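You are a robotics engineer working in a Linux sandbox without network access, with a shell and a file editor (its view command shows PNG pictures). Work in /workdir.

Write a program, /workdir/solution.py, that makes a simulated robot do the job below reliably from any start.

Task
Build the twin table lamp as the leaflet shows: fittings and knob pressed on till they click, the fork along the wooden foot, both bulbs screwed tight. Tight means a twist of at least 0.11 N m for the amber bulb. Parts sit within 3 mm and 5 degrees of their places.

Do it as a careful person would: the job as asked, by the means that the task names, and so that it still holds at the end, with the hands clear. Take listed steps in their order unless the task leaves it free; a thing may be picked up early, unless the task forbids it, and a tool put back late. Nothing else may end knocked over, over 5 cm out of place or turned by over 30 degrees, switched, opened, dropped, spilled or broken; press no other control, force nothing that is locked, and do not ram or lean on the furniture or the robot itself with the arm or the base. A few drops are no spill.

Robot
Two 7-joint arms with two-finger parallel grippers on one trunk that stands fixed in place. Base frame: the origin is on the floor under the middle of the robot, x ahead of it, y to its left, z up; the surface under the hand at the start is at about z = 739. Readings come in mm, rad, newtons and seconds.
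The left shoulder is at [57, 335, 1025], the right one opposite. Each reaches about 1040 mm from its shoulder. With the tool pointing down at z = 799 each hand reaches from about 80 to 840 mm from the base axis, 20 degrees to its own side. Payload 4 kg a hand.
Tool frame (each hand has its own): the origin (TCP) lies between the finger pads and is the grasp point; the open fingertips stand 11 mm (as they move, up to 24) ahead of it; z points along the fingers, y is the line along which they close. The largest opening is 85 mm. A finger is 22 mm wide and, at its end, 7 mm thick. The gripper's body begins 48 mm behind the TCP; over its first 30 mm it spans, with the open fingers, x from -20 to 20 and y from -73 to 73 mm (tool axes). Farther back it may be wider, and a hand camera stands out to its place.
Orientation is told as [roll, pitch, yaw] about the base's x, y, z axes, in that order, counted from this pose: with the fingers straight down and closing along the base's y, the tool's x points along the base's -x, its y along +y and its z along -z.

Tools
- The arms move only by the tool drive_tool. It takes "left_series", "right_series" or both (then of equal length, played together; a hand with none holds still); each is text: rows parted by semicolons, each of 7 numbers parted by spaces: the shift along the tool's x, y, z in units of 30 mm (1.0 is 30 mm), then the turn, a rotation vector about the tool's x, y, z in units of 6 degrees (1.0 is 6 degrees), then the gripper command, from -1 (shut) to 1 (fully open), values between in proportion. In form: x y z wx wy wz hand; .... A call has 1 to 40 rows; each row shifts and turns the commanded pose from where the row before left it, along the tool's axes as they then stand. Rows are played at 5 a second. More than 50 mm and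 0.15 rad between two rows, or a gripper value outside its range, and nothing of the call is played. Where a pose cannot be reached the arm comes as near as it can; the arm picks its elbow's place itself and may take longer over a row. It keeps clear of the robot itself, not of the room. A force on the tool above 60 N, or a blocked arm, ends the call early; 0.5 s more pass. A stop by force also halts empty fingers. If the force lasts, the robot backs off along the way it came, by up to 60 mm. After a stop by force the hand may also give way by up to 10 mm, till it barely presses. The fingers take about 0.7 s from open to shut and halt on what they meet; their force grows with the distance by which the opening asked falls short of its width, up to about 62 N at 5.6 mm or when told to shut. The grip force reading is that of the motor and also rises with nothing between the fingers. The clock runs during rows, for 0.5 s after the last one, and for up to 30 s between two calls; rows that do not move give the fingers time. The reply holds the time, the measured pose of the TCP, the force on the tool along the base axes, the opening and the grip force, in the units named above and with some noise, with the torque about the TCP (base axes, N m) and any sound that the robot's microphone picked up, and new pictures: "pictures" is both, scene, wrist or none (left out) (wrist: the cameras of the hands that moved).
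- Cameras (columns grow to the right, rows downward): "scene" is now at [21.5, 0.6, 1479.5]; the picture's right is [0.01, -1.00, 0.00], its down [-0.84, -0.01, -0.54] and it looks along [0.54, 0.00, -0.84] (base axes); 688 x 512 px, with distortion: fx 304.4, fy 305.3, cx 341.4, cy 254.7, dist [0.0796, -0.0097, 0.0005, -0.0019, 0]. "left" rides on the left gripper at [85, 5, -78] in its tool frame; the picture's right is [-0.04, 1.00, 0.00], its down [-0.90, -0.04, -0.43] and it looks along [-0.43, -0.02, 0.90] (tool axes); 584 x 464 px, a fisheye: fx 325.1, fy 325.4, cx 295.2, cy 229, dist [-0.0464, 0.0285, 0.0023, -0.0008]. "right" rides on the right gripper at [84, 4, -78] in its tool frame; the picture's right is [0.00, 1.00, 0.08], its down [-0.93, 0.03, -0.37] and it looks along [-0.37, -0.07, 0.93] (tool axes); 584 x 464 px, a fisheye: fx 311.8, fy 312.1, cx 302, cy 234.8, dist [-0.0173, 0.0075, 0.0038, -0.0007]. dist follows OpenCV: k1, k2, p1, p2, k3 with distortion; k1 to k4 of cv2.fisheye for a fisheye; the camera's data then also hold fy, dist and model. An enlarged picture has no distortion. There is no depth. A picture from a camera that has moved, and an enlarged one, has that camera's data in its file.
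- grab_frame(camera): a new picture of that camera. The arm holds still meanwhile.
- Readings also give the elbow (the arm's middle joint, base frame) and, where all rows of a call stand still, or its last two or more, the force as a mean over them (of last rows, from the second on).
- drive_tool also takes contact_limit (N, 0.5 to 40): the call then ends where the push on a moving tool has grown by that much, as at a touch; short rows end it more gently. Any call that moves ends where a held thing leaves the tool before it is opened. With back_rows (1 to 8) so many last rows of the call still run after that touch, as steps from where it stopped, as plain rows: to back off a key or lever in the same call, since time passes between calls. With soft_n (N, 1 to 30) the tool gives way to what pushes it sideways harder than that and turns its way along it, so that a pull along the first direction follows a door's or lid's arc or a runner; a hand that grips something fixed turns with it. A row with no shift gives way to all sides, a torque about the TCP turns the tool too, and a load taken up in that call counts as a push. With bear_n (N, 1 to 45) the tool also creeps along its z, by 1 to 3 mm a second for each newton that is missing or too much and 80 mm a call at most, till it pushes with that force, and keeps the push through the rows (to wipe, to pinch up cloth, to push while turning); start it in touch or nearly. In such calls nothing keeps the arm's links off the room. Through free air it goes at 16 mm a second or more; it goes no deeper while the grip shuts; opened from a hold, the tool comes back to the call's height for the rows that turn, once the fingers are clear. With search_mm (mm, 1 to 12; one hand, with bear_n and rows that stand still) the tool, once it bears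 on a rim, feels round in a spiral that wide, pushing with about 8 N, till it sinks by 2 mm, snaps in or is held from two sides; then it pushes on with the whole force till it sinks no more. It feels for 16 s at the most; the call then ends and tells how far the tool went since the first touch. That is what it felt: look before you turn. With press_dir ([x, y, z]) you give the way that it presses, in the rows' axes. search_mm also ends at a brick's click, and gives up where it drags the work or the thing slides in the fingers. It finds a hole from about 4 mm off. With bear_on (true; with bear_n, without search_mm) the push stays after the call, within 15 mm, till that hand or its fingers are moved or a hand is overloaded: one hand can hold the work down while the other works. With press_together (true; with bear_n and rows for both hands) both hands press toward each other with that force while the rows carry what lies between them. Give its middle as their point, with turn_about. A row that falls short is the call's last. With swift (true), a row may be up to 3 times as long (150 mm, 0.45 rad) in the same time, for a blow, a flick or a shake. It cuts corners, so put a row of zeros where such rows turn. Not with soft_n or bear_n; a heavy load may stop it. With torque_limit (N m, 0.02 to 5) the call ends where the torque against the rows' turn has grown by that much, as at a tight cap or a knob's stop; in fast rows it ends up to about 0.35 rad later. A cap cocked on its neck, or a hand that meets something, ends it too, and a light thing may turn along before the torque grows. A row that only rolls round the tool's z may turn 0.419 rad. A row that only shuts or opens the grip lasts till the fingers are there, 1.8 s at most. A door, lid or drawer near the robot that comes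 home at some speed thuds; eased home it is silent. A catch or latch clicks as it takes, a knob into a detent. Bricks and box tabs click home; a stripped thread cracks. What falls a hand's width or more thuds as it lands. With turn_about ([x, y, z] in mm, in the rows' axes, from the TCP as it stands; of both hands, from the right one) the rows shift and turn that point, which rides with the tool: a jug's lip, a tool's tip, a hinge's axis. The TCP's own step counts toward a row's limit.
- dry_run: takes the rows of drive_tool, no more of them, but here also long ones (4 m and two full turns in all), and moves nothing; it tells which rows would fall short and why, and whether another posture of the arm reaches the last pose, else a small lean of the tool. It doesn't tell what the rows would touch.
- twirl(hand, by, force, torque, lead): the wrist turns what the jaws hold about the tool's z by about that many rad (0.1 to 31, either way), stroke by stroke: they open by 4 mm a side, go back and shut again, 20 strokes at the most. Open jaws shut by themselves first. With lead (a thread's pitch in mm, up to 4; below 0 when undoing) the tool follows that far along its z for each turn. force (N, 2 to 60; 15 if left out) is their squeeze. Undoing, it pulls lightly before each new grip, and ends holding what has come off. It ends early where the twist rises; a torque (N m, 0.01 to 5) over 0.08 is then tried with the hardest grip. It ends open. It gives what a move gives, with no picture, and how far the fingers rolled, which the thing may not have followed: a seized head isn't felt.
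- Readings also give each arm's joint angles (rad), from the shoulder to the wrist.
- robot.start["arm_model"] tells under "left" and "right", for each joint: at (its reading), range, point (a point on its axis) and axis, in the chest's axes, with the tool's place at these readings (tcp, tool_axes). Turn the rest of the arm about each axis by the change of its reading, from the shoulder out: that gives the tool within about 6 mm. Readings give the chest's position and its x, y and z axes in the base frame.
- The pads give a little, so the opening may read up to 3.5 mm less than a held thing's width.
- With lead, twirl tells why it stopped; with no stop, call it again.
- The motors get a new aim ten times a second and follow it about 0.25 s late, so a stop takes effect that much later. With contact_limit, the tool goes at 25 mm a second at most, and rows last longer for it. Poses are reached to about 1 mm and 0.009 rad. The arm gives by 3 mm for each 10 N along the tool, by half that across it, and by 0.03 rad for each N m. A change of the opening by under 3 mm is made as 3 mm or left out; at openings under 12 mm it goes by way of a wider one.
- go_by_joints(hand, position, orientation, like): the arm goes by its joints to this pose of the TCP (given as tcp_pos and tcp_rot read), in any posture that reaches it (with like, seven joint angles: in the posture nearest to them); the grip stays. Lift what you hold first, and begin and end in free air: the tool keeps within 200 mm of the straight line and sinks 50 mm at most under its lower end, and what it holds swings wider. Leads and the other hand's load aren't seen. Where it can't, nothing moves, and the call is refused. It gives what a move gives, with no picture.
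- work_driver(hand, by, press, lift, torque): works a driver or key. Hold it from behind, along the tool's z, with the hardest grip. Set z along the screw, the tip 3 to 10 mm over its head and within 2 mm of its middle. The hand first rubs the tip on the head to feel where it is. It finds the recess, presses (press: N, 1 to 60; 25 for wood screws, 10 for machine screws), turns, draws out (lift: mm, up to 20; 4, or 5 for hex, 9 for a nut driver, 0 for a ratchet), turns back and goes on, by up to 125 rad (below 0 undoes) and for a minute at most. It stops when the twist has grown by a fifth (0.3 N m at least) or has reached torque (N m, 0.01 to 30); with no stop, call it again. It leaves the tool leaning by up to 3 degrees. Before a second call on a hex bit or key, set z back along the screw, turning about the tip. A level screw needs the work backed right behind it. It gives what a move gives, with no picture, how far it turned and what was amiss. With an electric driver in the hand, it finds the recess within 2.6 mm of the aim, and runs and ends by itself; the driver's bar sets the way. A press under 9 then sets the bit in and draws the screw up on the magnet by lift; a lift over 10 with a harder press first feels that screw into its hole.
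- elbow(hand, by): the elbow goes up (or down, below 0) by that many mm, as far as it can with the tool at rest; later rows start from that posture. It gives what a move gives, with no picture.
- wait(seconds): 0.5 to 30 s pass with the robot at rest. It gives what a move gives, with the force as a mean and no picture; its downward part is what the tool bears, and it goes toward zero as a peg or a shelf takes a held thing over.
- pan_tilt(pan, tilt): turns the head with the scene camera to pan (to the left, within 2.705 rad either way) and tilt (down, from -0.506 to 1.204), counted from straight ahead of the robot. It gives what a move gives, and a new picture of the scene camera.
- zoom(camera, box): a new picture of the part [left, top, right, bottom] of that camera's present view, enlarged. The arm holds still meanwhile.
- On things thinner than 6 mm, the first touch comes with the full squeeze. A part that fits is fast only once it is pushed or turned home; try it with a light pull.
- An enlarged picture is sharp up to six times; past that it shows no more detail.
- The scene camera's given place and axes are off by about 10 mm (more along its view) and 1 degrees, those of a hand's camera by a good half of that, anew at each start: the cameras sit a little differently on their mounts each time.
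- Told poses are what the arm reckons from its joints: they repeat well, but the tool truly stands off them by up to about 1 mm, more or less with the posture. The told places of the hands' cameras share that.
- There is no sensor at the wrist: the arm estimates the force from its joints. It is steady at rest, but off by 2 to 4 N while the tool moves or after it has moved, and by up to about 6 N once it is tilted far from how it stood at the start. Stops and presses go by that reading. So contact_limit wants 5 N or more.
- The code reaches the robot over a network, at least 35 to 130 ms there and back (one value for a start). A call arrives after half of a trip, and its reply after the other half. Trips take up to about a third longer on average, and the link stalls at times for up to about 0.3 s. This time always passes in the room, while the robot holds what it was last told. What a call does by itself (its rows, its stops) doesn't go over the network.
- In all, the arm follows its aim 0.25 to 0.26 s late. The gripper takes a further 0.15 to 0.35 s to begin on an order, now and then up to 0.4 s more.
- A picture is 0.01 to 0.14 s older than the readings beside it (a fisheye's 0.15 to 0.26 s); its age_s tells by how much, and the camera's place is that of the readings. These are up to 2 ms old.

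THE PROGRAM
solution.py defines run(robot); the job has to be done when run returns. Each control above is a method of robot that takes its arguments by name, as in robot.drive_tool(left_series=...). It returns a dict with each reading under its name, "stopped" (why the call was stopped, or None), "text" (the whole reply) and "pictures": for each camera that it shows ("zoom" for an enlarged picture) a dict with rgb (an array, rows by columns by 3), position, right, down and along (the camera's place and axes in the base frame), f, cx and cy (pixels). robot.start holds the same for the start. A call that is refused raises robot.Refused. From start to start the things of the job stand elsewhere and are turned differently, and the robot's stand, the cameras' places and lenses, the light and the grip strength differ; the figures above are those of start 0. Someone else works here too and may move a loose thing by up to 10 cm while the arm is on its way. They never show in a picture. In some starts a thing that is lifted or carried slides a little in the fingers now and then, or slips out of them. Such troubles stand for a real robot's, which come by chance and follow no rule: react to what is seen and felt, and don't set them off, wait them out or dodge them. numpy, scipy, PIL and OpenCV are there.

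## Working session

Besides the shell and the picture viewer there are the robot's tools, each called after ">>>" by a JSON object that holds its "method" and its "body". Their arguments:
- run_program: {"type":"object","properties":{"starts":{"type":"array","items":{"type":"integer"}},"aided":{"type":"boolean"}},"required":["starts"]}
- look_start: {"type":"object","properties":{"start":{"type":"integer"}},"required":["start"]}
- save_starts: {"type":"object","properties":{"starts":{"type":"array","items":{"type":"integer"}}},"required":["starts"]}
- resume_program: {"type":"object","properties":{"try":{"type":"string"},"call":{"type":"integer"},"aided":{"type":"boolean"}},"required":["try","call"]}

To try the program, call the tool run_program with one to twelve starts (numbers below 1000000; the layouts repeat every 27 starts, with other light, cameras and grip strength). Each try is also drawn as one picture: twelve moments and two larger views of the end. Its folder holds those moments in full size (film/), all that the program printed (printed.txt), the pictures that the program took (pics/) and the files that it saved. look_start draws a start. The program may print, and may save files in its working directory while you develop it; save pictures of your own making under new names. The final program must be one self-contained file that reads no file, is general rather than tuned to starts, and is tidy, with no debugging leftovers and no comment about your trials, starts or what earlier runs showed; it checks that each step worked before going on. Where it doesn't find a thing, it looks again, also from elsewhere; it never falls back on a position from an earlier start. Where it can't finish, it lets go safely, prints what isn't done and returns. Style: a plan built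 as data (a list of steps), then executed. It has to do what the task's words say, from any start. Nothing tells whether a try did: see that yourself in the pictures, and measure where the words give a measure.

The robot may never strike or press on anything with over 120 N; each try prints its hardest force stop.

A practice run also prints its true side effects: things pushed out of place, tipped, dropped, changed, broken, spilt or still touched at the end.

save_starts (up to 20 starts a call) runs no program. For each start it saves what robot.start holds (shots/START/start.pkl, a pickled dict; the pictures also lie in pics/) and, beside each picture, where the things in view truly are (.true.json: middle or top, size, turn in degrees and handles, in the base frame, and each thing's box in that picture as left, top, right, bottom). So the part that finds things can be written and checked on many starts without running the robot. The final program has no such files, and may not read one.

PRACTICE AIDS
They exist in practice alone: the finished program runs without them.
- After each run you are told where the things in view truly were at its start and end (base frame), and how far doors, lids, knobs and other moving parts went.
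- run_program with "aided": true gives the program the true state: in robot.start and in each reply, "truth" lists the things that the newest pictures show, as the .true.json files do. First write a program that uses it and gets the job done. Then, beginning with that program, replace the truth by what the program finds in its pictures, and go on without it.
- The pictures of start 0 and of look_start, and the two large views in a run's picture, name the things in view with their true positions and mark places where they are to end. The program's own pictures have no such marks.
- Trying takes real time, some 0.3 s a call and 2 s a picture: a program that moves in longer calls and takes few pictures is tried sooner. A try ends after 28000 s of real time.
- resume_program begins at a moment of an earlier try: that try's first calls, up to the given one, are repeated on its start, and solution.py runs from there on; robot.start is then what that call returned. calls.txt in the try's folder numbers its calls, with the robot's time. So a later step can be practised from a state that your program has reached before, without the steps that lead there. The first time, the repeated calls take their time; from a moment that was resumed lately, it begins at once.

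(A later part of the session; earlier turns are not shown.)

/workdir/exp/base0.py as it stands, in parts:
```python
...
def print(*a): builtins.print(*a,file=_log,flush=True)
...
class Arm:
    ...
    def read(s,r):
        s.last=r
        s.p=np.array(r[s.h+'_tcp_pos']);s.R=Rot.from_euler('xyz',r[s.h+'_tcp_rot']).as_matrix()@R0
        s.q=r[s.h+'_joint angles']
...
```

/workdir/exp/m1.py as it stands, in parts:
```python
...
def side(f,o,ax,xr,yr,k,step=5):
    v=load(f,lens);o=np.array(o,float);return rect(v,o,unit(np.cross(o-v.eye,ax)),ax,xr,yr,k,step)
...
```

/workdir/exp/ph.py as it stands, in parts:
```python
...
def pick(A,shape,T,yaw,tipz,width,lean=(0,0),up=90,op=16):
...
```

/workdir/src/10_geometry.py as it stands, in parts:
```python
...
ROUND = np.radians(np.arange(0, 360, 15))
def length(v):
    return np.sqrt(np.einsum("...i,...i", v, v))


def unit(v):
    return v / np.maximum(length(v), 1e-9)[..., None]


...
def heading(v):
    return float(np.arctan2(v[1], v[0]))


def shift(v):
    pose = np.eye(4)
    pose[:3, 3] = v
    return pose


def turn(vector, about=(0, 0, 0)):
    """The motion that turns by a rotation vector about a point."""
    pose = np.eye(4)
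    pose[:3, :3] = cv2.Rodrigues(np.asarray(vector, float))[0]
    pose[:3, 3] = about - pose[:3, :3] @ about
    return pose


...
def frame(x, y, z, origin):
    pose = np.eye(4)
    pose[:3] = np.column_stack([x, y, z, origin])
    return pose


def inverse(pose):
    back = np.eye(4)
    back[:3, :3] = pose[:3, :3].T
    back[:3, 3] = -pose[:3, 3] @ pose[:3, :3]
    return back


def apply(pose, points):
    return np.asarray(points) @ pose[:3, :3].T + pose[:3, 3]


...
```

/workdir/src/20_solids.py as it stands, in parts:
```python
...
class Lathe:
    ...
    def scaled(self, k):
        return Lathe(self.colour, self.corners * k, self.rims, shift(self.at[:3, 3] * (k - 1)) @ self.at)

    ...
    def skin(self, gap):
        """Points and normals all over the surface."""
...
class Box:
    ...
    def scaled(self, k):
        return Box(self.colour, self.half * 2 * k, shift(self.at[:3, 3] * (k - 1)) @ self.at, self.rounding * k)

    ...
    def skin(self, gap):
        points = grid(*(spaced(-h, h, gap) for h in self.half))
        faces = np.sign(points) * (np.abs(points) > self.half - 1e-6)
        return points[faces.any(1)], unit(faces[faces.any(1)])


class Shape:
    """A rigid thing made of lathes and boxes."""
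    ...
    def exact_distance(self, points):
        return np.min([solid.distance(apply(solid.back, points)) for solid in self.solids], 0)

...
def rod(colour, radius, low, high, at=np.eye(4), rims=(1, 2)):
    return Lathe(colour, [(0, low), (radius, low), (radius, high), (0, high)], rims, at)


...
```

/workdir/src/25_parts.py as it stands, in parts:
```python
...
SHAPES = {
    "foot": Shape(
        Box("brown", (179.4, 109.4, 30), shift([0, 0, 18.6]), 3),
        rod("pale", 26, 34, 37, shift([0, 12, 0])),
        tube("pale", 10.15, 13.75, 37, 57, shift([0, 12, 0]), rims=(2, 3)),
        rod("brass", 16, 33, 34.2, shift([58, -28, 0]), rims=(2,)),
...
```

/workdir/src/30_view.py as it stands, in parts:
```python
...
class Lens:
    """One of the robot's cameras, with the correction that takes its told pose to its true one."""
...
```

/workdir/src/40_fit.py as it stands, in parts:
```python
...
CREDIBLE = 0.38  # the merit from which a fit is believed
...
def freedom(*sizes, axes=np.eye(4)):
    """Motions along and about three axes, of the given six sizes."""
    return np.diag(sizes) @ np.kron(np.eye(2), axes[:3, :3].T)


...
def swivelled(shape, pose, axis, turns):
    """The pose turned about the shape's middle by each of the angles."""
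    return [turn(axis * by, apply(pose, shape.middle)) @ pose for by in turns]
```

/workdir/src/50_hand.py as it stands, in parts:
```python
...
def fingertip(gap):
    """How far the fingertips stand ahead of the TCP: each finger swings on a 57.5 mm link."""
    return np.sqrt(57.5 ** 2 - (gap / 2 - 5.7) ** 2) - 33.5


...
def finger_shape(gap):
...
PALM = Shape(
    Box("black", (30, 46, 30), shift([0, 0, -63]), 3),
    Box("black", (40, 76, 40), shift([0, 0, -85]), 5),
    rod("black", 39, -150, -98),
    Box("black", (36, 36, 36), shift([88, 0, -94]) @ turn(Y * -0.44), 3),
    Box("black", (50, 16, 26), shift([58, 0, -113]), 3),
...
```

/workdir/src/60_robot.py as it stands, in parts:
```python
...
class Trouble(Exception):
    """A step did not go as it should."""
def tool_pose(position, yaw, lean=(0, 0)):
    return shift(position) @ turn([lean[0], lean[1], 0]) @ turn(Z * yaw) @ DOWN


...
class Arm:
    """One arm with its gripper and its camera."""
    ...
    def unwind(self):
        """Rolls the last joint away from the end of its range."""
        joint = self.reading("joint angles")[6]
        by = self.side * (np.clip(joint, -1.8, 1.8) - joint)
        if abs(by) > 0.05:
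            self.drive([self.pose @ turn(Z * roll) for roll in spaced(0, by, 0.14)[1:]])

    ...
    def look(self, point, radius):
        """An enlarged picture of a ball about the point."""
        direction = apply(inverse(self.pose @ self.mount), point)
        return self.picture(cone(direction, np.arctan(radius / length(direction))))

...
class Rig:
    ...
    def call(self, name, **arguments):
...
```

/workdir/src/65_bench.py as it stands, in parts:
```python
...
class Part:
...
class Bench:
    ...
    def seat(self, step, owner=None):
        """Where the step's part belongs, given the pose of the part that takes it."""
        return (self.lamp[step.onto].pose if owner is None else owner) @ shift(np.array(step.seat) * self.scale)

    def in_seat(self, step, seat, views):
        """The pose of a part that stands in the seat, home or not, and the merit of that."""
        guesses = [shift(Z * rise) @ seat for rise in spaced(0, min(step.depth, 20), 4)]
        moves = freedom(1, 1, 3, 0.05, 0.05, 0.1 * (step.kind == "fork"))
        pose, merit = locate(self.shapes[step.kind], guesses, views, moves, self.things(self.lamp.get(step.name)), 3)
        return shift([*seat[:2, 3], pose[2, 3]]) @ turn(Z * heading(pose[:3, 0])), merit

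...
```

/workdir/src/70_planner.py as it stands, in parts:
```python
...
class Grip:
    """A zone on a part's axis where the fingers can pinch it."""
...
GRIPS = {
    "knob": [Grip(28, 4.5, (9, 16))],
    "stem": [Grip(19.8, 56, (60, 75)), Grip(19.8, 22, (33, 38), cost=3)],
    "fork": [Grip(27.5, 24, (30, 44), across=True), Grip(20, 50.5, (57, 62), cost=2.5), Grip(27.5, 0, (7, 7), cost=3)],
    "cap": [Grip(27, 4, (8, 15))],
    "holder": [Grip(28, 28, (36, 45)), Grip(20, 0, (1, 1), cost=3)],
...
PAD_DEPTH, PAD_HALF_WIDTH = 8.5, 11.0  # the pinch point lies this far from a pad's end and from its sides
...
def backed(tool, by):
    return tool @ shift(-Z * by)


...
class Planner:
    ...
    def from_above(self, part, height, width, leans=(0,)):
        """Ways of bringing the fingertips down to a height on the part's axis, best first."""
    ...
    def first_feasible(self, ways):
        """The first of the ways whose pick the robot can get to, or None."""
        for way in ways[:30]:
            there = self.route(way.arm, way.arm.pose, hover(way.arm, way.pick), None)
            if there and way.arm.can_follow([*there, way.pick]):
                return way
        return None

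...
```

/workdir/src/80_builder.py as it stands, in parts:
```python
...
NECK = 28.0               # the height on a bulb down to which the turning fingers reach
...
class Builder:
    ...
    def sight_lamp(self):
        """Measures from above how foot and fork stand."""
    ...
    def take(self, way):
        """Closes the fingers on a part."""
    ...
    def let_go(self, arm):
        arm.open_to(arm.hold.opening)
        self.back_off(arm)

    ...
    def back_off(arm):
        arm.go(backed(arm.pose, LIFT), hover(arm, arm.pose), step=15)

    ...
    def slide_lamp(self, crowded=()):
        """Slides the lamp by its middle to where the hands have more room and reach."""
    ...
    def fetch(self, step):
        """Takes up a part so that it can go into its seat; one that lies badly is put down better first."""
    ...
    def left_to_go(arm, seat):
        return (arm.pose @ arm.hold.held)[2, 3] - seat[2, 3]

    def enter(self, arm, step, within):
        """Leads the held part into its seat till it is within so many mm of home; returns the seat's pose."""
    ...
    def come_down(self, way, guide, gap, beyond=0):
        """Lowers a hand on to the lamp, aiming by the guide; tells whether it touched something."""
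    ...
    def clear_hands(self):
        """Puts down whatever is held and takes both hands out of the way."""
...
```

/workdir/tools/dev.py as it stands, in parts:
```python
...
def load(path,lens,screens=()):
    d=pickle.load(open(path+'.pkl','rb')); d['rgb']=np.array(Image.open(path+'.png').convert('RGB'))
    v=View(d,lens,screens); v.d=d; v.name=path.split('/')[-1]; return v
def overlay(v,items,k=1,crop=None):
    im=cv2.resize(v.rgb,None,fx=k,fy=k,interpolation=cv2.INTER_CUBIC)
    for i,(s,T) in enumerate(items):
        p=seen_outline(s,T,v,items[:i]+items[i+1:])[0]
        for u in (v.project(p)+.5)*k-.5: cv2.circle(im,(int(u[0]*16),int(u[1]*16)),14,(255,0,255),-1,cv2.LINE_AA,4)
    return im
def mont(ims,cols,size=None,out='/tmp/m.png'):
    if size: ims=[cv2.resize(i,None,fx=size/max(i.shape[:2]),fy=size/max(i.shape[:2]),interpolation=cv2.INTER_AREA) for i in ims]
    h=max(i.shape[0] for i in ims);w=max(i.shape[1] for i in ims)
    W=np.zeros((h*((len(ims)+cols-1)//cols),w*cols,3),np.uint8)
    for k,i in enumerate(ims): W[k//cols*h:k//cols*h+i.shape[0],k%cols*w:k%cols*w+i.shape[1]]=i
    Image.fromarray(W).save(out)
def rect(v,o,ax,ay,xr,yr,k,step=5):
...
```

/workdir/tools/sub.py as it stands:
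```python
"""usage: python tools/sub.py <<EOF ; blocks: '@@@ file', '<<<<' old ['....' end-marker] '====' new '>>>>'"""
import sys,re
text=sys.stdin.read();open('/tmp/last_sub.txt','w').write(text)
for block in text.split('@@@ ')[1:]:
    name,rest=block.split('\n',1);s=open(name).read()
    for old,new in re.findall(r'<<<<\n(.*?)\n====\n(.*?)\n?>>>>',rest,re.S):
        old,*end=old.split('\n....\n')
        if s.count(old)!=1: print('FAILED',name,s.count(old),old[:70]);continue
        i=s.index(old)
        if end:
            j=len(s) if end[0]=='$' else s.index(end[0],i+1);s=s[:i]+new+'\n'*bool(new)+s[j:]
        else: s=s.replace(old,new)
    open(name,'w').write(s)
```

```bash
cd /workdir && cat src/20_solids.py | sed -n 1,202p; cat tools/off.py tools/ov.py
```

```text
# ---------------------------------------------------------------- solids

class Lathe:
    """A solid of revolution. Its profile lists (radius, height) corners counter-clockwise.

    Rims are the numbers of those corners that show as a line.
    """

    def __init__(self, colour, profile, rims=(), at=np.eye(4)):
        self.colour, self.at, self.back = colour, at, inverse(at)
        self.corners = np.array(profile, float)
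        self.sides = np.roll(self.corners, -1, 0) - self.corners
        self.normals = unit(self.sides[:, ::-1] * [1, -1])
        self.rims = list(rims)

    def scaled(self, k):
        return Lathe(self.colour, self.corners * k, self.rims, shift(self.at[:3, 3] * (k - 1)) @ self.at)

    def distance(self, points):
        across, along = np.hypot(points[:, 0], points[:, 1]) + 1e-4, points[:, 2] + 1e-4
        nearest, inside = np.full(len(points), np.inf), np.zeros(len(points), bool)
        for corner, (out, up) in zip(self.corners, self.sides):
            r, z = across - corner[0], along - corner[1]
            if corner[0] > 0 or out > 0:
                part = np.clip((r * out + z * up) / (out ** 2 + up ** 2), 0, 1)
                nearest = np.minimum(nearest, (r - part * out) ** 2 + (z - part * up) ** 2)
            if up:
                inside ^= (z / up >= 0) & (z / up < 1) & (r < z / up * out)
        return np.sqrt(nearest) * np.where(inside, -1, 1)

    @lru_cache(maxsize=None)
    def along_sides(self, gap):
        rows = [[*(corner + t * side), *normal]
                for corner, side, normal in zip(self.corners, self.sides, self.normals)
                if corner[0] > 0 or side[0] > 0 for t in between(length(side), gap)]
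        return np.array(rows).T

    def outline(self, eye, gap):
        """Points and tangents of the rims and of the contour as seen from eye."""
        r, z, out, up = self.along_sides(gap)
        cosine = (out * r + up * (z - eye[2])) / (out * np.hypot(*eye[:2]) + 1e-9)
        r, z, out, up, cosine = (v[abs(cosine) < 1][:, None] for v in (r, z, out, up, cosine))
        points, tangents = [], []
        for sign in (-1, 1):
            radial = ring(heading(eye) + sign * np.arccos(cosine[:, 0]))
            points.append(radial * r + Z * z)
            tangents.append(Z * out - radial * up)
        for radius, height in self.corners[self.rims]:
            turns = 2 * np.pi * between(2 * np.pi * radius, gap)
            points.append(ring(turns) * radius + Z * height)
            tangents.append(ring(turns + np.pi / 2))
        return np.vstack(points), np.vstack(tangents)

    def skin(self, gap):
        """Points and normals all over the surface."""
        points, normals = [], []
        edges = np.hstack([self.corners, unit(self.normals + np.roll(self.normals, 1, 0))])[self.rims]
        for r, z, out, up in [*self.along_sides(gap).T, *edges]:
            radial = ring(2 * np.pi * between(2 * np.pi * r, gap))
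            points.append(radial * r + Z * z)
            normals.append(radial * out + Z * up)
        return np.vstack(points), np.vstack(normals)


class Box:
    """A box about its middle, with rounded edges."""

    def __init__(self, colour, size, at, rounding=0.0):
        self.colour, self.at, self.back = colour, at, inverse(at)
        self.half, self.rounding = np.array(size) / 2, rounding

    def scaled(self, k):
        return Box(self.colour, self.half * 2 * k, shift(self.at[:3, 3] * (k - 1)) @ self.at, self.rounding * k)

    def distance(self, points):
        beyond = np.abs(points) - (self.half - self.rounding)
        return length(np.maximum(beyond, 0)) + np.minimum(beyond.max(-1), 0) - self.rounding

    def outline(self, eye, gap):
        core = self.half - self.rounding
        points, tangents = [np.empty((0, 3))], [np.empty((0, 3))]
        for axis, a, b in itertools.product(range(3), (-1, 1), (-1, 1)):
            along, signs = np.eye(3)[axis], np.roll([0, a, b], axis)
            normal = unit(np.cross(along, signs * core - eye))
            normal = normal * np.sign(normal @ signs)
            if (normal * signs).min() > -1e-6:
                steps = (2 * between(2 * core[axis], gap) - 1) * core[axis]
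                points.append(signs * core + self.rounding * normal + steps[:, None] * along)
                tangents.append(np.tile(along, (len(steps), 1)))
        return np.vstack(points), np.vstack(tangents)

    def skin(self, gap):
        points = grid(*(spaced(-h, h, gap) for h in self.half))
        faces = np.sign(points) * (np.abs(points) > self.half - 1e-6)
        return points[faces.any(1)], unit(faces[faces.any(1)])


class Shape:
    """A rigid thing made of lathes and boxes."""

    def __init__(self, *solids):
        self.solids = solids

    def scaled(self, k):
        return Shape(*(solid.scaled(k) for solid in self.solids))

    def exact_distance(self, points):
        return np.min([solid.distance(apply(solid.back, points)) for solid in self.solids], 0)

    @cached_property
    def raster(self):
        """Signed distances on a raster round the shape, the raster's corner and its cell size."""
        points, cell = self.skin(3)[0], max(0.8, self.radius / 50)
        axes = [np.arange(low - 15, high + 15, cell) for low, high in zip(points.min(0), points.max(0))]
        slabs = [self.exact_distance(grid(some, *axes[1:])) for some in np.array_split(axes[0], 12)]
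        return np.float32(np.concatenate(slabs)).reshape([len(axis) for axis in axes]), points.min(0) - 15, cell

    def distance(self, points):
        """How far the points lie outside the shape; far from it, the figure errs on the short side."""
        distances, corner, cell = self.raster
        cells = (points - corner) / cell
        within = np.clip(cells, 0, np.array(distances.shape) - 1)
        near = ndimage.map_coordinates(distances, np.moveaxis(within, -1, 0), order=1)
        return np.copysign(np.hypot(near, length(cells - within) * cell), near)

    def outline(self, eye, gap):
        lines = [(solid.at, *solid.outline(apply(solid.back, eye), gap)) for solid in self.solids]
        return (np.vstack([apply(at, points) for at, points, _ in lines]),
                np.vstack([tangents @ at[:3, :3].T for at, _, tangents in lines]))

    @lru_cache(maxsize=None)
    def skin(self, gap):
        """Points, normals and colours of the outer surface."""
        skins = [(solid, *solid.skin(gap)) for solid in self.solids]
        points = np.vstack([apply(solid.at, p) for solid, p, _ in skins])
        normals = np.vstack([n @ solid.at[:3, :3].T for solid, _, n in skins])
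        colours = np.concatenate([[solid.colour] * len(p) for solid, p, _ in skins])
        outside = self.exact_distance(points + 0.6 * normals) > 0
        return points[outside], normals[outside], colours[outside]

    @cached_property
    def hulls(self):
        return [ConvexHull(apply(solid.at, solid.skin(5)[0])) for solid in self.solids]

    def encloses(self, points, margin):
        """Which of the points lie in one of the solids, its hollows included."""
        return np.any([(points @ hull.equations[:, :3].T + hull.equations[:, 3]).max(1) < margin
                       for hull in self.hulls], 0)

    @cached_property
    def middle(self):
        points = self.skin(3)[0]
        return (points.min(0) + points.max(0)) / 2

    @cached_property
    def radius(self):
        return float(length(self.skin(3)[0] - self.middle).max())

    @cached_property
    def top(self):
        """How high the shape is round its axis."""
        points = self.skin(3)[0]
        return float(points[length(points[:, :2]) < 15, 2].max())

    def lowest(self, pose):
        return float(apply(pose, self.skin(3)[0])[:, 2].min())

    def hides(self, points, eye):
        """Which of the points the shape hides from eye."""
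        way, far = unit(eye - points), length(eye - points)
        ahead = ((self.middle - points) * way).sum(1)
        chord = np.sqrt(np.maximum((self.radius + 1) ** 2 - length(self.middle - points) ** 2 + ahead ** 2, 0))
        gone, end = np.maximum(ahead - chord, 0), np.minimum(ahead + chord, far)
        hidden = np.zeros(len(points), bool)
        live = np.flatnonzero(gone < end)
        while len(live):
            steps = gone[live, None] + np.arange(6)
            clear = self.distance(points[live, None] + way[live, None] * steps[..., None])
            hidden[live] = clear.min(1) < -0.3
            gone[live] = steps[:, -1] + np.maximum(clear[:, -1], 1)
            live = live[~hidden[live] & (gone[live] < end[live])]
        return hidden


def joined(things):
    """One shape made of several (shape, pose) pairs."""
    solids = []
    for shape, pose in things:
        for solid in map(copy.copy, shape.solids):
            solid.at, solid.back = pose @ solid.at, inverse(pose @ solid.at)
            solids.append(solid)
    return Shape(*solids)


def rod(colour, radius, low, high, at=np.eye(4), rims=(1, 2)):
    return Lathe(colour, [(0, low), (radius, low), (radius, high), (0, high)], rims, at)


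def tube(colour, bore, radius, low, high, at=np.eye(4), rims=(0, 1, 2, 3)):
    return Lathe(colour, [(bore, low), (radius, low), (radius, high), (bore, high)], rims, at)


# offline bench / planner from a run's pickles (exec after dev.py)
import glob
class FakeRobot:
    class Refused(Exception): pass
    def __init__(s,n): s.start=pickle.load(open(f'/workdir/shots/{n%27 if n%27<12 else 0}/start.pkl','rb'))
    def dry_run(s,**k): return {'text':'every row is in reach'}
def offline(run,which=0,upto=None):
    rig=Rig(FakeRobot(int(run.split('start')[1])))
    b=pickle.load(open(sorted(glob.glob(run+'/bench*.pkl'))[which],'rb'))
    B=Bench(b['lamp']['foot'][1],b['scale']);B.table=b['table']
    B.lamp={k:Part(kind,B.shapes[kind],p) for k,(kind,p) in b['lamp'].items()}
    B.loose=[Part(kind,B.shapes[kind],p) for kind,p in b['loose']]
    B.corner=np.array([200,-700,B.table+2.5]);B.heights=b['heights']*5.
    free=(np.arange(64)+0.5)*5>B.heights[...,None]
    B.clutter=(ndimage.distance_transform_edt(free).astype(np.float32)-0.5)*5
    for a in rig.arms: setpose(a,a.parking)
    return rig,B,Planner(rig,B)
def setpose(a,p):
    a.rig.readings[a.hand+'_tcp_pos']=p[:3,3];a.rig.readings[a.hand+'_tcp_rot']=Rotation.from_matrix((p@DOWN)[:3,:3]).as_euler('xyz')
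def tool_at(run,n): return pickle.load(open(f'{run}/v{n:03d}.pkl','rb'))['tool']
# overlay of logged fits: ov.py RUN N N ...
exec(open('/workdir/tools/dev.py').read())
ims=[]
for a in sys.argv[1:]:
    if not a.isdigit(): run=a;scale,F=pickle.load(open(run+'/fits.pkl','rb'));continue
    n=int(a);who,kind,vs,g,pose,m=[f for f in F if f[2] and f[2][-1]==n][-1]
    L=Lens();v=load(f'{run}/v{n:03d}',L);L.fix=v.d['fix'];v.screens=[(finger_shape(round(v.d['gap'])),v.d['tool'])]
    im=overlay(v,[(SHAPES[kind].scaled(scale),pose)] if kind in SHAPES else []);cv2.putText(im,f'{run[-2:]} {n} {who} {m:.2f}',(5,20),0,.6,(255,255,0),2);ims.append(im)
mont(ims,min(len(ims),3),584 if len(ims)<3 else 500)
```

```bash
cd /workdir && cat exp/sim.py; grep -h "check_seat shade" runs/0{15,16,17,18,19,20}*/log.txt | cut -c1-100; grep -n "fit sight holder" runs/020*/log.txt | awk '$NF<0.5' | cut -c1-140
```

```text
# offline planning simulator: perfect execution and sight
exec(open('/workdir/tools/dev.py').read());exec(open('/workdir/tools/off.py').read())
def drive(s,poses,**o):
    setpose(s,poses[-1])
    if o.get('bear_n',0)>30: s.rig.clicked=True
    s.rig.readings[s.hand+'_finger_gap']=s.asked_gap or getattr(s,'w',0)
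    return {'stopped':'touch' if 'contact_limit' in o and s.asked_gap==0 and not s.hold else None}
Arm.drive=drive;Arm.untwist=Arm.unwind=lambda s:None
Arm.twirl=lambda s,by,t:(13.3,t<.1 or any(a.hold for a in s.rig.arms))
Builder.sight=lambda s,a,p,g:g;Builder.sight_load=lambda s,a:0;Builder.sight_seat=lambda s,a,st,v:s.bench.seat(st);Builder.check_seat=lambda *a:0
Arm.look=lambda *a:None;Bench.follow_lamp=lambda *a:True
OUT=[];_take=Builder.take
def take(s,way):
    way.arm.w=way.hold.width;f=sys._getframe(1).f_code.co_name
    OUT.append({'slide_lamp':'SLIDE','take_up':'','steady_holder':'st'}.get(f,f)+f'{way.cost:.0f}');_take(s,way)
Builder.take=take
def perturb(B,rng):
    for p in [B.lamp['foot']]+B.loose:
        for _ in range(20):
            q=shift(rng.uniform(0,50 if p.kind=='foot' else 100)*ring(np.array(rng.uniform(0,7))))@turn(Z*rng.uniform(0,7),p.middle)@p.pose
            pts=apply(q,p.shape.skin(5)[0])
            if p.kind!='fork' and B.room(pts,p).min()>12 and pts[:,0].mean()<815 and pts[:,0].min()>270: p.pose=q;break
for arg in sys.argv[1:]:
    k,seed=map(int,arg.split(':'));t0=time.time()
    rig,B,P=offline(f'runs/013_start{k}');b=Builder.__new__(Builder);b.rig,b.bench,b.planner=rig,B,P;OUT.clear()
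    if seed: perturb(B,np.random.default_rng(seed*100+k))
    f=B.lamp['foot'];OUT.append(str([*f.middle[:2].round().astype(int).tolist(),round(np.degrees(heading(f.pose[:3,0])))]))
    for st in PLAN:
        rig.clicked=False;b.rolled=0;OUT.append('|'+st.kind[:2])
        try: getattr(b,st.action)(st)
        except Trouble as t: OUT.append(f'TROUBLE {t} '+str([p.middle.round()[:2] for p in B.loose if p.kind==st.kind]));break
    print(arg,*OUT,f'{time.time()-t0:.0f}s',flush=True)
fit check_seat shade [386] d [-0.2 -0.1 -1.3] rot [0. -0.2 0. ] m 0.78
fit check_seat shade [408] d [-0. 0.5 -1.5] rot [0.1 -0.2 -0. ] m 0.86
fit check_seat shade [355] d [-0.2 -0.3 -0.6] rot [-0. 0.4 -0. ] m 0.79
fit check_seat shade [377] d [-0.2 0.3 -0.6] rot [-0.2 0.2 0. ] m 0.73
fit check_seat shade [615] d [0.3 0.5 -4.7] rot [-0.1 0. -0. ] m 0.82
fit check_seat shade [637] d [0.2 0.6 -0.7] rot [0.9 0.7 0. ] m 0.50
fit check_seat shade [378] d [-0.7 -0.5 -1.6] rot [0.2 0.1 -0. ] m 0.82
fit check_seat shade [401] d [-0.3 0.1 -0.8] rot [0. 0.4 0. ] m 0.89
fit check_seat shade [451] d [-0.1 -0.6 -0.7] rot [-0.3 0.2 -0. ] m 0.74
fit check_seat shade [473] d [-0.2 0.2 -0.3] rot [0.1 0.6 -0. ] m 0.76
fit check_seat shade [355] d [0.3 -0.2 -0.3] rot [0.2 0.1 0. ] m 0.77
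fit check_seat shade [377] d [-0.1 0.3 0.4] rot [-0.2 -0. 0. ] m 0.79
fit check_seat shade [436] d [0.6 -0.3 0. ] rot [-0.7 -0.1 -0. ] m 0.78
fit check_seat shade [345] d [-0.8 -0. -0.5] rot [0.2 0.3 0. ] m 0.74
fit check_seat shade [368] d [0. -0.2 -0.4] rot [-0.1 -0. 0. ] m 0.76
fit check_seat shade [594] d [0.7 -0.2 -0.7] rot [0.1 0. -0. ] m 0.80
fit check_seat shade [616] d [0.4 -0.1 0. ] rot [0.1 -0.6 -0. ] m 0.76
runs/020_start30/log.txt:298:fit sight holder [271] d [-1.4 -0.9 0.2] rot [0. 0. 0.] m 0.46
runs/020_start30/log.txt:377:fit sight holder [342] d [-5.1 -0.2 0.1] rot [0. 0. 0.] m 0.31
runs/020_start30/log.txt:428:fit sight holder [412] d [-2.8 -0.4 0.1] rot [0. 0. 0.] m 0.46
runs/020_start36/log.txt:438:fit sight holder [423] d [3.2 -2.6 0. ] rot [0. 0. 0.] m 0.35
runs/020_start36/log.txt:489:fit sight holder [493] d [-0.4 -4.8 -0.3] rot [-0. -0. -0.] m 0.38
runs/020_start36/log.txt:536:fit sight holder [555] d [1.5 1.8 0.3] rot [0. -0. -0.] m 0.49grep: runs/016*/log.txt: No such file or directory
grep: runs/017*/log.txt: No such file or directory
grep: runs/018*/log.txt: No such file or directory
```

```bash
cd /workdir && cat tools/dev.py; cat > exp/cl.py <<'EOF'
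exec(open('/workdir/tools/dev.py').read())
for s in (0.93,1.0):
  for name,w,h,depth in (('neck',28,41.2,0),('flange',56,15,0),('flange',56,15,4)):
    out=[]
    for lean in (55,60,65,70,80):
      for cam in (1,-1):
        closing=Y*cam;ahead=apply(turn(Y*np.radians(lean)),-Z);side=np.cross(closing,ahead)
        tool=backed(frame(side,closing,ahead,Z*h*s),fingertip(w*s)-PAD_DEPTH-depth)
        pts=apply(tool,np.vstack([finger_shape(round(w*s)).skin(3)[0],PALM.skin(6)[0]]))
        m=99
        for gap in (round(36*s),48):
          for yaw in ROUND:
            t=backed(tool_pose(Z*(32+NECK)*s,yaw),fingertip(40))
            q=apply(inverse(t),pts);m=min(m,finger_shape(gap).exact_distance(q).min(),PALM.exact_distance(q).min())
        out.append(f"{lean}{'dn' if side[2]<0 else 'up'}:{m:.0f}({pts[:,2].min()+151*s:.0f})")
    print(s,name,depth,*out)
EOF
OMP_NUM_THREADS=1 python exp/cl.py
```

```text
import glob,pickle,sys,os,time
import numpy as np
from PIL import Image
np.set_printoptions(precision=2,suppress=True,linewidth=200)
for f in sorted(glob.glob('/workdir/src/*.py')): exec(compile(open(f).read(),f,'exec'))
def load(path,lens,screens=()):
    d=pickle.load(open(path+'.pkl','rb')); d['rgb']=np.array(Image.open(path+'.png').convert('RGB'))
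    v=View(d,lens,screens); v.d=d; v.name=path.split('/')[-1]; return v
def overlay(v,items,k=1,crop=None):
    im=cv2.resize(v.rgb,None,fx=k,fy=k,interpolation=cv2.INTER_CUBIC)
    for i,(s,T) in enumerate(items):
        p=seen_outline(s,T,v,items[:i]+items[i+1:])[0]
        for u in (v.project(p)+.5)*k-.5: cv2.circle(im,(int(u[0]*16),int(u[1]*16)),14,(255,0,255),-1,cv2.LINE_AA,4)
    return im
def mont(ims,cols,size=None,out='/tmp/m.png'):
    if size: ims=[cv2.resize(i,None,fx=size/max(i.shape[:2]),fy=size/max(i.shape[:2]),interpolation=cv2.INTER_AREA) for i in ims]
    h=max(i.shape[0] for i in ims);w=max(i.shape[1] for i in ims)
    W=np.zeros((h*((len(ims)+cols-1)//cols),w*cols,3),np.uint8)
    for k,i in enumerate(ims): W[k//cols*h:k//cols*h+i.shape[0],k%cols*w:k%cols*w+i.shape[1]]=i
    Image.fromarray(W).save(out)
def rect(v,o,ax,ay,xr,yr,k,step=5):
    xs=np.arange(xr[0],xr[1],1/k);ys=np.arange(yr[1],yr[0],-1/k)
    P=o+xs[None,:,None]*np.array(ax)+ys[:,None,None]*np.array(ay)
    im=sample(v.rgb,v.project(P)).copy(); im=(255*(im/255.)**.6).astype(np.uint8); g=im.copy()
    for x in range(int(np.ceil(xr[0]/step))*step,int(xr[1]),step):
        u=int(round((x-xr[0])*k));cv2.line(g,(u,0),(u,9999),(0,0,255),1)
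        if x%(2*step)==0: [cv2.putText(q,str(x),(u-8,12),0,.4,(255,0,0),1) for q in (im,g)]
    for y in range(int(np.ceil(yr[0]/step))*step,int(yr[1]),step):
        u=int(round((yr[1]-y)*k));cv2.line(g,(0,u),(9999,u),(0,0,255),1)
        if y%(2*step)==0: [cv2.putText(q,str(y),(0,u+4),0,.4,(255,0,0),1) for q in (im,g)]
    return cv2.addWeighted(im,.7,g,.3,0)
if os.path.exists('/tmp/m.png'): os.remove('/tmp/m.png')
def survey_data(k,run='013'):
    d=f'/workdir/runs/{run}_start{k}';L={'left':Lens(),'right':Lens()};V=[]
    for f in sorted(glob.glob(d+'/v*.pkl')):
        p=pickle.load(open(f,'rb'));V.append(load(f[:-4],L[p['camera']],[(finger_shape(round(p['gap'])),p['tool'])]))
    T=pickle.load(open(d+'/truth.pkl','rb')) if os.path.exists(d+'/truth.pkl') else None
    return V,L,T
KIND={'wooden lamp foot':'foot','drilled pipe shade':'shade','black dimmer knob':'knob','white stem pipe':'stem','grey pipe fork':'fork','red end cap':'cap','black lamp holder':'holder','amber bulb':'bulb'}
STARTS=[0,1,2,3,31,5,6,7,8,9,10,11]
def calibrated(k):
    V,L,T=survey_data(k);foot,s,L['left'].fix,L['right'].fix=pickle.load(open('/workdir/exp/cal.pkl','rb'))[k]
    return V,T,foot,s
def tinted(k):
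    V,T,foot,s=calibrated(k)
    G=grid(spaced(280,760,15),spaced(-450,450,15),[foot[2,3]])
    for L in {v.lens for v in V}:
        L.table_tint=np.median(np.vstack([sample(v.tint,v.project(G[in_sight(G,v,[])])) for v in V if v.lens is L]),0)[:2]
    return V,T,foot,{n:v.scaled(s) for n,v in SHAPES.items()}
0.93 neck 0 55up:-19(165) 55dn:-7(148) 60up:-15(165) 60dn:-5(138) 65up:-15(165) 65dn:-4(127) 70up:-16(159) 70dn:-4(114) 80up:-12(141) 80dn:-3(89)
0.93 flange 0 55up:-15(140) 55dn:-6(122) 60up:-11(141) 60dn:-4(112) 65up:-7(141) 65dn:5(101) 70up:-6(134) 70dn:13(88) 80up:4(116) 80dn:20(64)
0.93 flange 4 55up:-16(138) 55dn:-6(120) 60up:-10(139) 60dn:-4(110) 65up:-6(139) 65dn:3(100) 70up:-6(132) 70dn:12(87) 80up:0(115) 80dn:19(63)
1.0 neck 0 55up:-19(178) 55dn:-6(162) 60up:-15(178) 60dn:-6(151) 65up:-15(179) 65dn:-4(140) 70up:-15(173) 70dn:-4(127) 80up:-12(154) 80dn:-2(102)
1.0 flange 0 55up:-17(152) 55dn:-6(133) 60up:-8(152) 60dn:-1(123) 65up:-7(152) 65dn:7(113) 70up:-6(145) 70dn:16(100) 80up:4(127) 80dn:23(75)
1.0 flange 4 55up:-17(150) 55dn:-6(131) 60up:-8(150) 60dn:-2(121) 65up:-7(151) 65dn:6(111) 70up:-6(144) 70dn:14(98) 80up:0(127) 80dn:22(75)
```

```bash
cd /workdir && python tools/sub.py <<'EOF'
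@@@ src/70_planner.py
<<<<
PAD_DEPTH, PAD_HALF_WIDTH = 8.5, 11.0
====
BRIM = Grip(56, 0, (15, 15), spare=18)  # where a holder is steadied, well below the hand that turns its bulb
PAD_DEPTH, PAD_HALF_WIDTH = 8.5, 11.0
>>>>
<<<<
    def holds(self, part, leans):
====
    def holds(self, part, grips, leans):
>>>>
<<<<
itertools.product(GRIPS[part.kind], ROUND, np.radians(leans)):
====
itertools.product(grips, ROUND, np.radians(leans)):
>>>>
<<<<
    def picks(self, part, leans=np.arange(-60, 61, 7.5)):
====
    def picks(self, part, grips=(), leans=np.arange(-60, 61, 7.5)):
>>>>
<<<<
self.holds(part, leans):
====
self.holds(part, grips or GRIPS[part.kind], leans):
>>>>
@@@ src/65_bench.py
<<<<
    def locate(self, guess, views, screens, rise):
....
class Bench:
====
    def locate(self, guess, views, screens, rise):
        """Its pose by new pictures, near the guessed one and at most about rise higher or lower, and the merit."""
        guesses = swivelled(self.shape, guess, Z, (0, -0.1, 0.1) if self.has_heading else (0,))
        rays = [unit(self.middle - view.eye) for view in views]
        if len(rays) == 1 and rays[0][2] > -0.2:  # seen from the side, its height shows but its distance does not
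            axes = turn(Z * heading(rays[0]))
            return locate(self.shape, guesses, views, freedom(0.3, 4, 4, 0, 0, 0, axes=axes), screens, plane=axes[:3, 1:3].T)
        return locate(self.shape, guesses, views, freedom(4, 4, rise, 0, 0, 0.2 * self.has_heading), screens)


>>>>
<<<<
        return shift([*seat[:2, 3], pose[2, 3]]) @ turn(Z * heading(pose[:3, 0])), merit
====
        if step.kind != "shade":  # only a shade has the room to stand askew
            pose = shift([*seat[:2, 3], pose[2, 3]]) @ turn(Z * heading(pose[:3, 0]))
        return pose, merit
>>>>
EOF
cat > exp/sv.py <<'EOF'
exec(open('/workdir/tools/dev.py').read());exec(open('/workdir/tools/off.py').read())
ims=[]
for run,n in [('020_start30',271),('020_start30',342),('020_start30',412),('020_start36',423),('020_start36',493),('020_start36',555)]:
    run='runs/'+run;scale,F=pickle.load(open(run+'/fits.pkl','rb'))
    who,kind,vs,g,pose,m=[f for f in F if f[2] and f[2][-1]==n][-1]
    L=Lens();v=load(f'{run}/v{n:03d}',L);L.fix=v.d['fix'];L.table_tint=v.d['tint'];v.screens=[(finger_shape(round(v.d['gap'])),v.d['tool'])]
    P=Part('holder',SHAPES['holder'].scaled(scale),g)
    elbow=Shape(rod('pale',13.7,-20,13.7)).scaled(scale)
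    for scr in ([],[(elbow,g)]):
        scr=scr+[(SHAPES['bulb'].scaled(scale),shift(Z*32*scale)@g)]
        p,m2=P.locate(g,[v],scr,.3);print(n,round(m,2),round(m2,2),(p-g)[:3,3],unit(P.middle-v.eye)[2].round(2),end=' | ')
    print();ims.append(overlay(v,[(P.shape,p)]))
mont(ims,3,400)
EOF
OMP_NUM_THREADS=1 python exp/sv.py
```

```text
271 0.46 0.55 [-0.25  0.3   1.72] 0.02 | 271 0.46 0.61 [-0.25  0.3   1.72] 0.02 | 
342 0.31 0.55 [-0.03 -0.38  2.  ] 0.03 | 342 0.31 0.61 [-0.03 -0.38  2.  ] 0.03 | 
412 0.46 0.59 [-0.04 -0.5   1.59] 0.05 | 412 0.46 0.66 [-0.04 -0.5   1.59] 0.05 | 
423 0.35 0.57 [2.27 0.91 2.02] 0.01 | 423 0.35 0.63 [2.27 0.91 2.02] 0.01 | 
493 0.38 0.48 [ 0.82 -0.14  1.93] 0.01 | 493 0.38 0.52 [ 0.82 -0.14  1.92] 0.01 | 
555 0.49 0.59 [1.89 0.74 1.64] 0.01 | 555 0.49 0.65 [1.89 0.74 1.64] 0.01 | 
```

View /tmp/m.png

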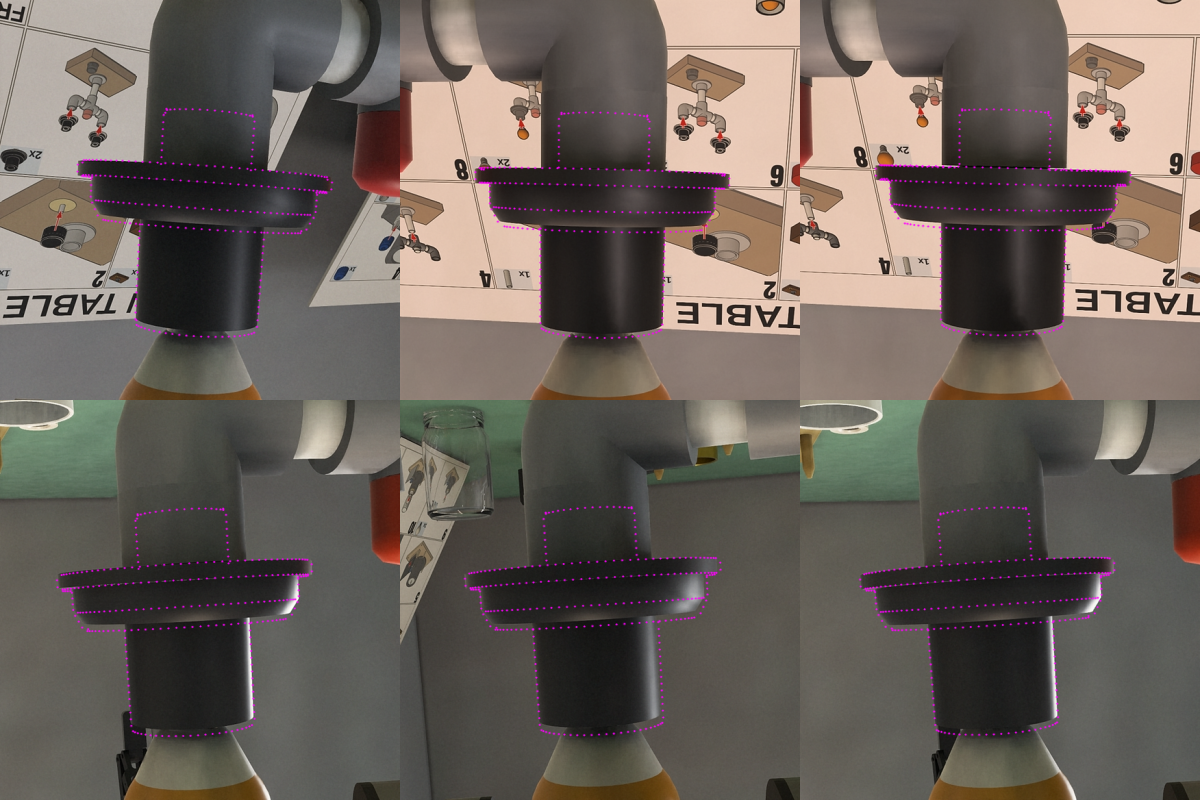

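```bash
cd /workdir && cat >> exp/sv.py <<'EOF'
ims=[]
for run,n in [('020_start30',412),('020_start36',555)]:
    run='runs/'+run;scale,F=pickle.load(open(run+'/fits.pkl','rb'))
    who,kind,vs,g,pose,m=[f for f in F if f[2] and f[2][-1]==n][-1]
    L=Lens();v=load(f'{run}/v{n:03d}',L);L.fix=v.d['fix'];L.table_tint=v.d['tint']
    P=Part('holder',SHAPES['holder'].scaled(scale),g);p,_=P.locate(g,[v],[],.3);o=p[:3,3]-Z*scale
    ims.append(rect(v,o,unit(np.cross(Z,o-v.eye))*scale,Z*scale,(-32,32),(0,60),9,5))
mont(ims,2)
EOF
OMP_NUM_THREADS=1 python exp/sv.py >/dev/null
```

```text
(no output)
```

View /tmp/m.png

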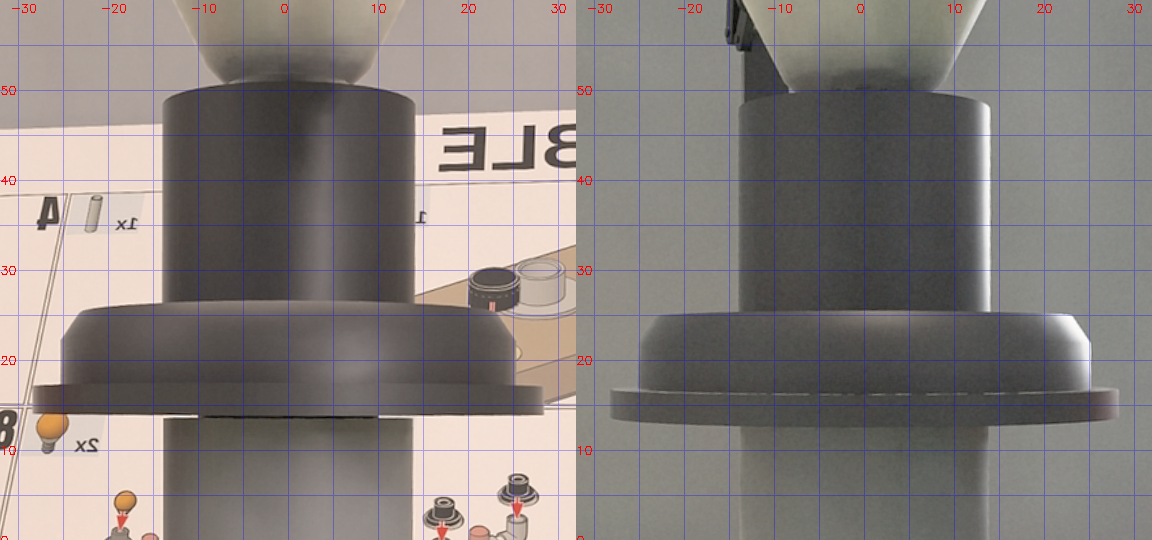

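```bash
cd /workdir && python tools/sub.py <<'EOF'
@@@ src/25_parts.py
<<<<
(10, 13), (28, 13), (28, 16), (25, 16), (25, 21), (23, 25),
====
(10, 14), (28, 14), (28, 17), (25, 17), (25, 22), (23, 25),
>>>>
<<<<
"holder": (0, 35, 114, 180)
====
"holder": (0, 36, 114, 180)
>>>>
@@@ src/60_robot.py
<<<<
    def twirl(self, by, torque):
....
    def open_to(self, gap):
====
    def twirl(self, by, squeeze, torque):
        """Screws in what lies between the fingers; returns how far they rolled and whether the torque was reached."""
        reply = self.rig.call("twirl", hand=self.hand, by=by, force=squeeze, torque=torque, lead=2.8)
        return reply["fingers rolled"], "twist" in (reply["stopped"] or "")

>>>>
@@@ src/80_builder.py
<<<<
NECK = 28.0 
....


class Builder:
====
NECK = 28.0              # the height on a bulb down to which the turning fingers reach
THREAD = (11.0, 21.0)    # a bulb is home after a turn that lies between these
SNUG, TIGHT = 0.06, 0.3  # twists in N m; the job asks for 0.11, and the arm feels them only roughly>>>>
<<<<
    def leave_in_seat(self, arm, step, seat):
....
    def press(self, arm, forces):
====
    def leave_in_seat(self, arm, step, seat):
        """Lets the part go and sees that it stays; returns the pose in which it is seen."""
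        part = self.bench.lamp[step.name] = arm.hold.part
        self.bench.loose = [other for other in self.bench.loose if other is not part]
        part.pose = shift(Z * max(self.left_to_go(arm, seat), 0)) @ seat
        self.let_go(arm)
        pose, merit = self.bench.in_seat(step, seat, [arm.look(part.middle, part.shape.radius + 12)])
        if merit < CREDIBLE:
            raise Trouble(f"the {step.name} does not show in its seat")
        part.pose[:3, :3] = pose[:3, :3]
        return pose

>>>>
<<<<
    def set_on(self, step):
....
    def straighten(self, step):
====
    def set_on(self, step):
        """Sets a shade over its bulb; it is down on the holder's brim if its top is right over the holder."""
        def is_askew(pose, seat):
            return length((apply(pose, Z * self.bench.shapes[step.kind].top) - seat[:3, 3])[:2]) > 4

        if step.name in self.bench.lamp and is_askew(self.bench.lamp[step.name].pose, self.bench.seat(step)):
            self.bench.loose.append(self.bench.lamp.pop(step.name))
        if step.name not in self.bench.lamp:
            arm = self.fetch(step)
            seat = self.enter(arm, step, 6)
            if is_askew(self.leave_in_seat(arm, step, seat), seat):
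                raise Trouble(f"the {step.name} does not sit on its holder")

    def screw_in(self, step):
        """Stands a bulb in its socket and turns it tight, while the other hand keeps the holder from turning along."""
        if step.name not in self.bench.lamp:
            self.ways_to_turn(step)
            arm, self.rolled = self.fetch(step), 0.0
            self.leave_in_seat(arm, step, self.enter(arm, step, 11 * self.bench.scale))
        steadying, turning = self.ways_to_turn(step)
        self.take(steadying)
        if self.come_down(turning, self.bench.lamp[step.onto], turning.hold.opening):
            raise Trouble(f"the fingers met something on their way to the {step.name}")
        tight = self.tighten(turning.arm)
        self.back_off(turning.arm)
        turning.arm.unwind()
        turning.hold.part.pose = self.bench.seat(step)
        self.clear_hands()
        self.sight_lamp()
        if not tight:
            raise Trouble(f"the {step.name} does not get tight")

    def ways_to_turn(self, step):
        """How one hand can steady the holder from the side, camera down, and the other can turn the bulb from above."""
        for _ in range(4):
            self.clear_hands()
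            bulb = self.bench.lamp.get(step.name) or Part(step.kind, self.bench.shapes[step.kind], self.bench.seat(step))
            turns = self.planner.from_above(bulb, NECK * self.bench.scale, 40)
            pinches = [way for way in self.planner.picks(self.bench.lamp[step.onto], [BRIM], (-70, 70)) if way.pick[2, 0] < 0]
            pairs = [(self.planner.first_feasible([way for way in pinches if way.arm is arm]),
                      self.planner.first_feasible([way for way in turns if way.arm is not arm])) for arm in self.rig.arms]
            if any(map(all, pairs)):
                return min(filter(all, pairs), key=lambda pair: pair[0].cost + pair[1].cost)
            self.slide_lamp()
        raise Trouble(f"the two hands cannot get at the {step.name}")

    def tighten(self, arm):
        """Runs a bulb down gently and then twists it till it gives no more; tells whether it is home and tight."""
        for _ in range(3):
            if self.rolled < THREAD[0]:
                self.rolled += arm.twirl(THREAD[1] - self.rolled, 10, SNUG)[0]
        for _ in range(5):
            rolled, resisted = arm.twirl(max(THREAD[1] - self.rolled, 1.5), 25, TIGHT)
            self.rolled += rolled
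            if resisted and rolled < 0.08:
                return self.rolled > THREAD[0]
        return False

>>>>
EOF
sed -n 1,16p src/80_builder.py
```

```text
# ---------------------------------------------------------------- doing the steps

TABLE_GUESS = 739.0
STATIONS = [(440, 320, 0.1), (570, 330, 0.4), (720, 320, 0.45), (720, 80, 0.45), (570, 90, 0.4), (410, 80, 0.3)]
CIRCUIT = [(2.4, 0, 0), (1.2, 0.1, 0.45), (1.2, 0.1, -0.4), (0, 0.45, 0), (-1.2, 0.1, 0.4), (-1.2, 0.1, -0.45),
           (-2.4, 0.15, 0)]
ATTEMPTS = 6
NECK = 28.0              # the height on a bulb down to which the turning fingers reach
THREAD = (11.0, 21.0)    # a bulb is home after a turn that lies between these
SNUG, TIGHT = 0.06, 0.3  # twists in N m; the job asks for 0.11, and the arm feels them only roughly


class Builder:
    """Looks, takes the parts and fits them."""

    def __init__(self, robot):
```

```bash
cd /workdir && python tools/sub.py <<'EOF'
@@@ src/60_robot.py
<<<<
        """Screws in what lies between the fingers; returns how far they rolled and whether the torque was reached."""
        reply = self.rig.call("twirl", hand=self.hand, by=by, force=squeeze, torque=torque, lead=2.8)
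====
        """Turns the bulb between the fingers; returns how far they rolled and whether the torque was reached."""
        reply = self.rig.call("twirl", hand=self.hand, by=by, force=squeeze, torque=torque, lead=2.8 if by > 0 else -2.8)
>>>>
@@@ src/80_builder.py
<<<<
        tight = self.tighten(turning.arm)
====
        tight = self.run_down(turning.arm) and self.tighten(turning.arm)
        turning.arm.open_to(turning.hold.opening)
>>>>
<<<<
    def tighten(self, arm):
....
    def straighten(self, step):
====
    def run_down(self, arm):
        """Turns a bulb gently till it is snug; one that jams before it can be home is cocked, and is undone."""
        for torque in (SNUG, SNUG, 2 * SNUG, 3 * SNUG):
            if self.rolled < THREAD[0]:
                self.rolled += arm.twirl(THREAD[1] - self.rolled, 10, torque)[0]
        if self.rolled < THREAD[0]:
            self.rolled = 0.0
            arm.twirl(-THREAD[1], 25, 2 * TIGHT)
        return self.rolled > 0

    @staticmethod
    def tighten(arm):
        """Twists a snug bulb till it gives no more; tells whether it came to that."""
        twists = (arm.twirl(1.5, 25, TIGHT) for _ in range(6))
        return any(resisted and rolled < 0.08 for rolled, resisted in twists)

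>>>>
@@@ exp/sim.py
<<<<
Arm.twirl=lambda s,by,t:(13.3,t<.1 or any(a.hold for a in s.rig.arms))
====
Arm.twirl=lambda s,by,f,t:(13.3*(t<.1),True)
>>>>
<<<<
Builder.check_seat=lambda *a:0
====
Bench.in_seat=lambda s,st,seat,v:(seat,1)
>>>>
<<<<
'steady_holder':'st'
====
'screw_in':'st'
>>>>
EOF
(OMP_NUM_THREADS=1 python exp/sim.py 0:0 1:0 2:0 3:0 31:0 5:0 > /tmp/a.txt 2>&1 &  OMP_NUM_THREADS=1 python exp/sim.py 6:0 7:0 8:0 9:0 10:0 11:0 > /tmp/b.txt 2>&1; wait); cat /tmp/a.txt /tmp/b.txt
```

```text
Traceback (most recent call last):
  File "/workdir/exp/sim.py", line 30, in <module>
    try: getattr(b,st.action)(st)
         ~~~~~~~~~~~~~~~~~~~~^^^^
  File "/workdir/src/80_builder.py", line 354, in set_on
    if is_askew(self.leave_in_seat(arm, step, seat), seat):
       ~~~~~~~~^^^^^^^^^^^^^^^^^^^^^^^^^^^^^^^^^^^^^^^^^^^
  File "/workdir/src/80_builder.py", line 347, in is_askew
    return length((apply(pose, Z * self.bench.shapes[step.kind].top) - seat[:3, 3])[:2]) > 4
                                   ^^^^^^^^^^^^^^^^^^^^^^^^^^^^^^^^
  File "/workdir/src/20_solids.py", line 163, in top
    return float(points[length(points[:, :2]) < 15, 2].max())
                 ~~~~~~~~~~~~~~~~~~~~~~~~~~~~~~~~~~~~~~~~~^^
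ValueError: zero-size array to reduction operation maximum which has no identity
Traceback (most recent call last):
  File "/workdir/exp/sim.py", line 30, in <module>
    try: getattr(b,st.action)(st)
         ~~~~~~~~~~~~~~~~~~~~^^^^
  File "/workdir/src/80_builder.py", line 354, in set_on
    if is_askew(self.leave_in_seat(arm, step, seat), seat):
       ~~~~~~~~^^^^^^^^^^^^^^^^^^^^^^^^^^^^^^^^^^^^^^^^^^^
  File "/workdir/src/80_builder.py", line 347, in is_askew
    return length((apply(pose, Z * self.bench.shapes[step.kind].top) - seat[:3, 3])[:2]) > 4
                                   ^^^^^^^^^^^^^^^^^^^^^^^^^^^^^^^^
  File "/workdir/src/20_solids.py", line 163, in top
    return float(points[length(points[:, :2]) < 15, 2].max())
                 ~~~~~~~~~~~~~~~~~~~~~~~~~~~~~~~~~~~~~~~~~^^
ValueError: zero-size array to reduction operation maximum which has no identity
```

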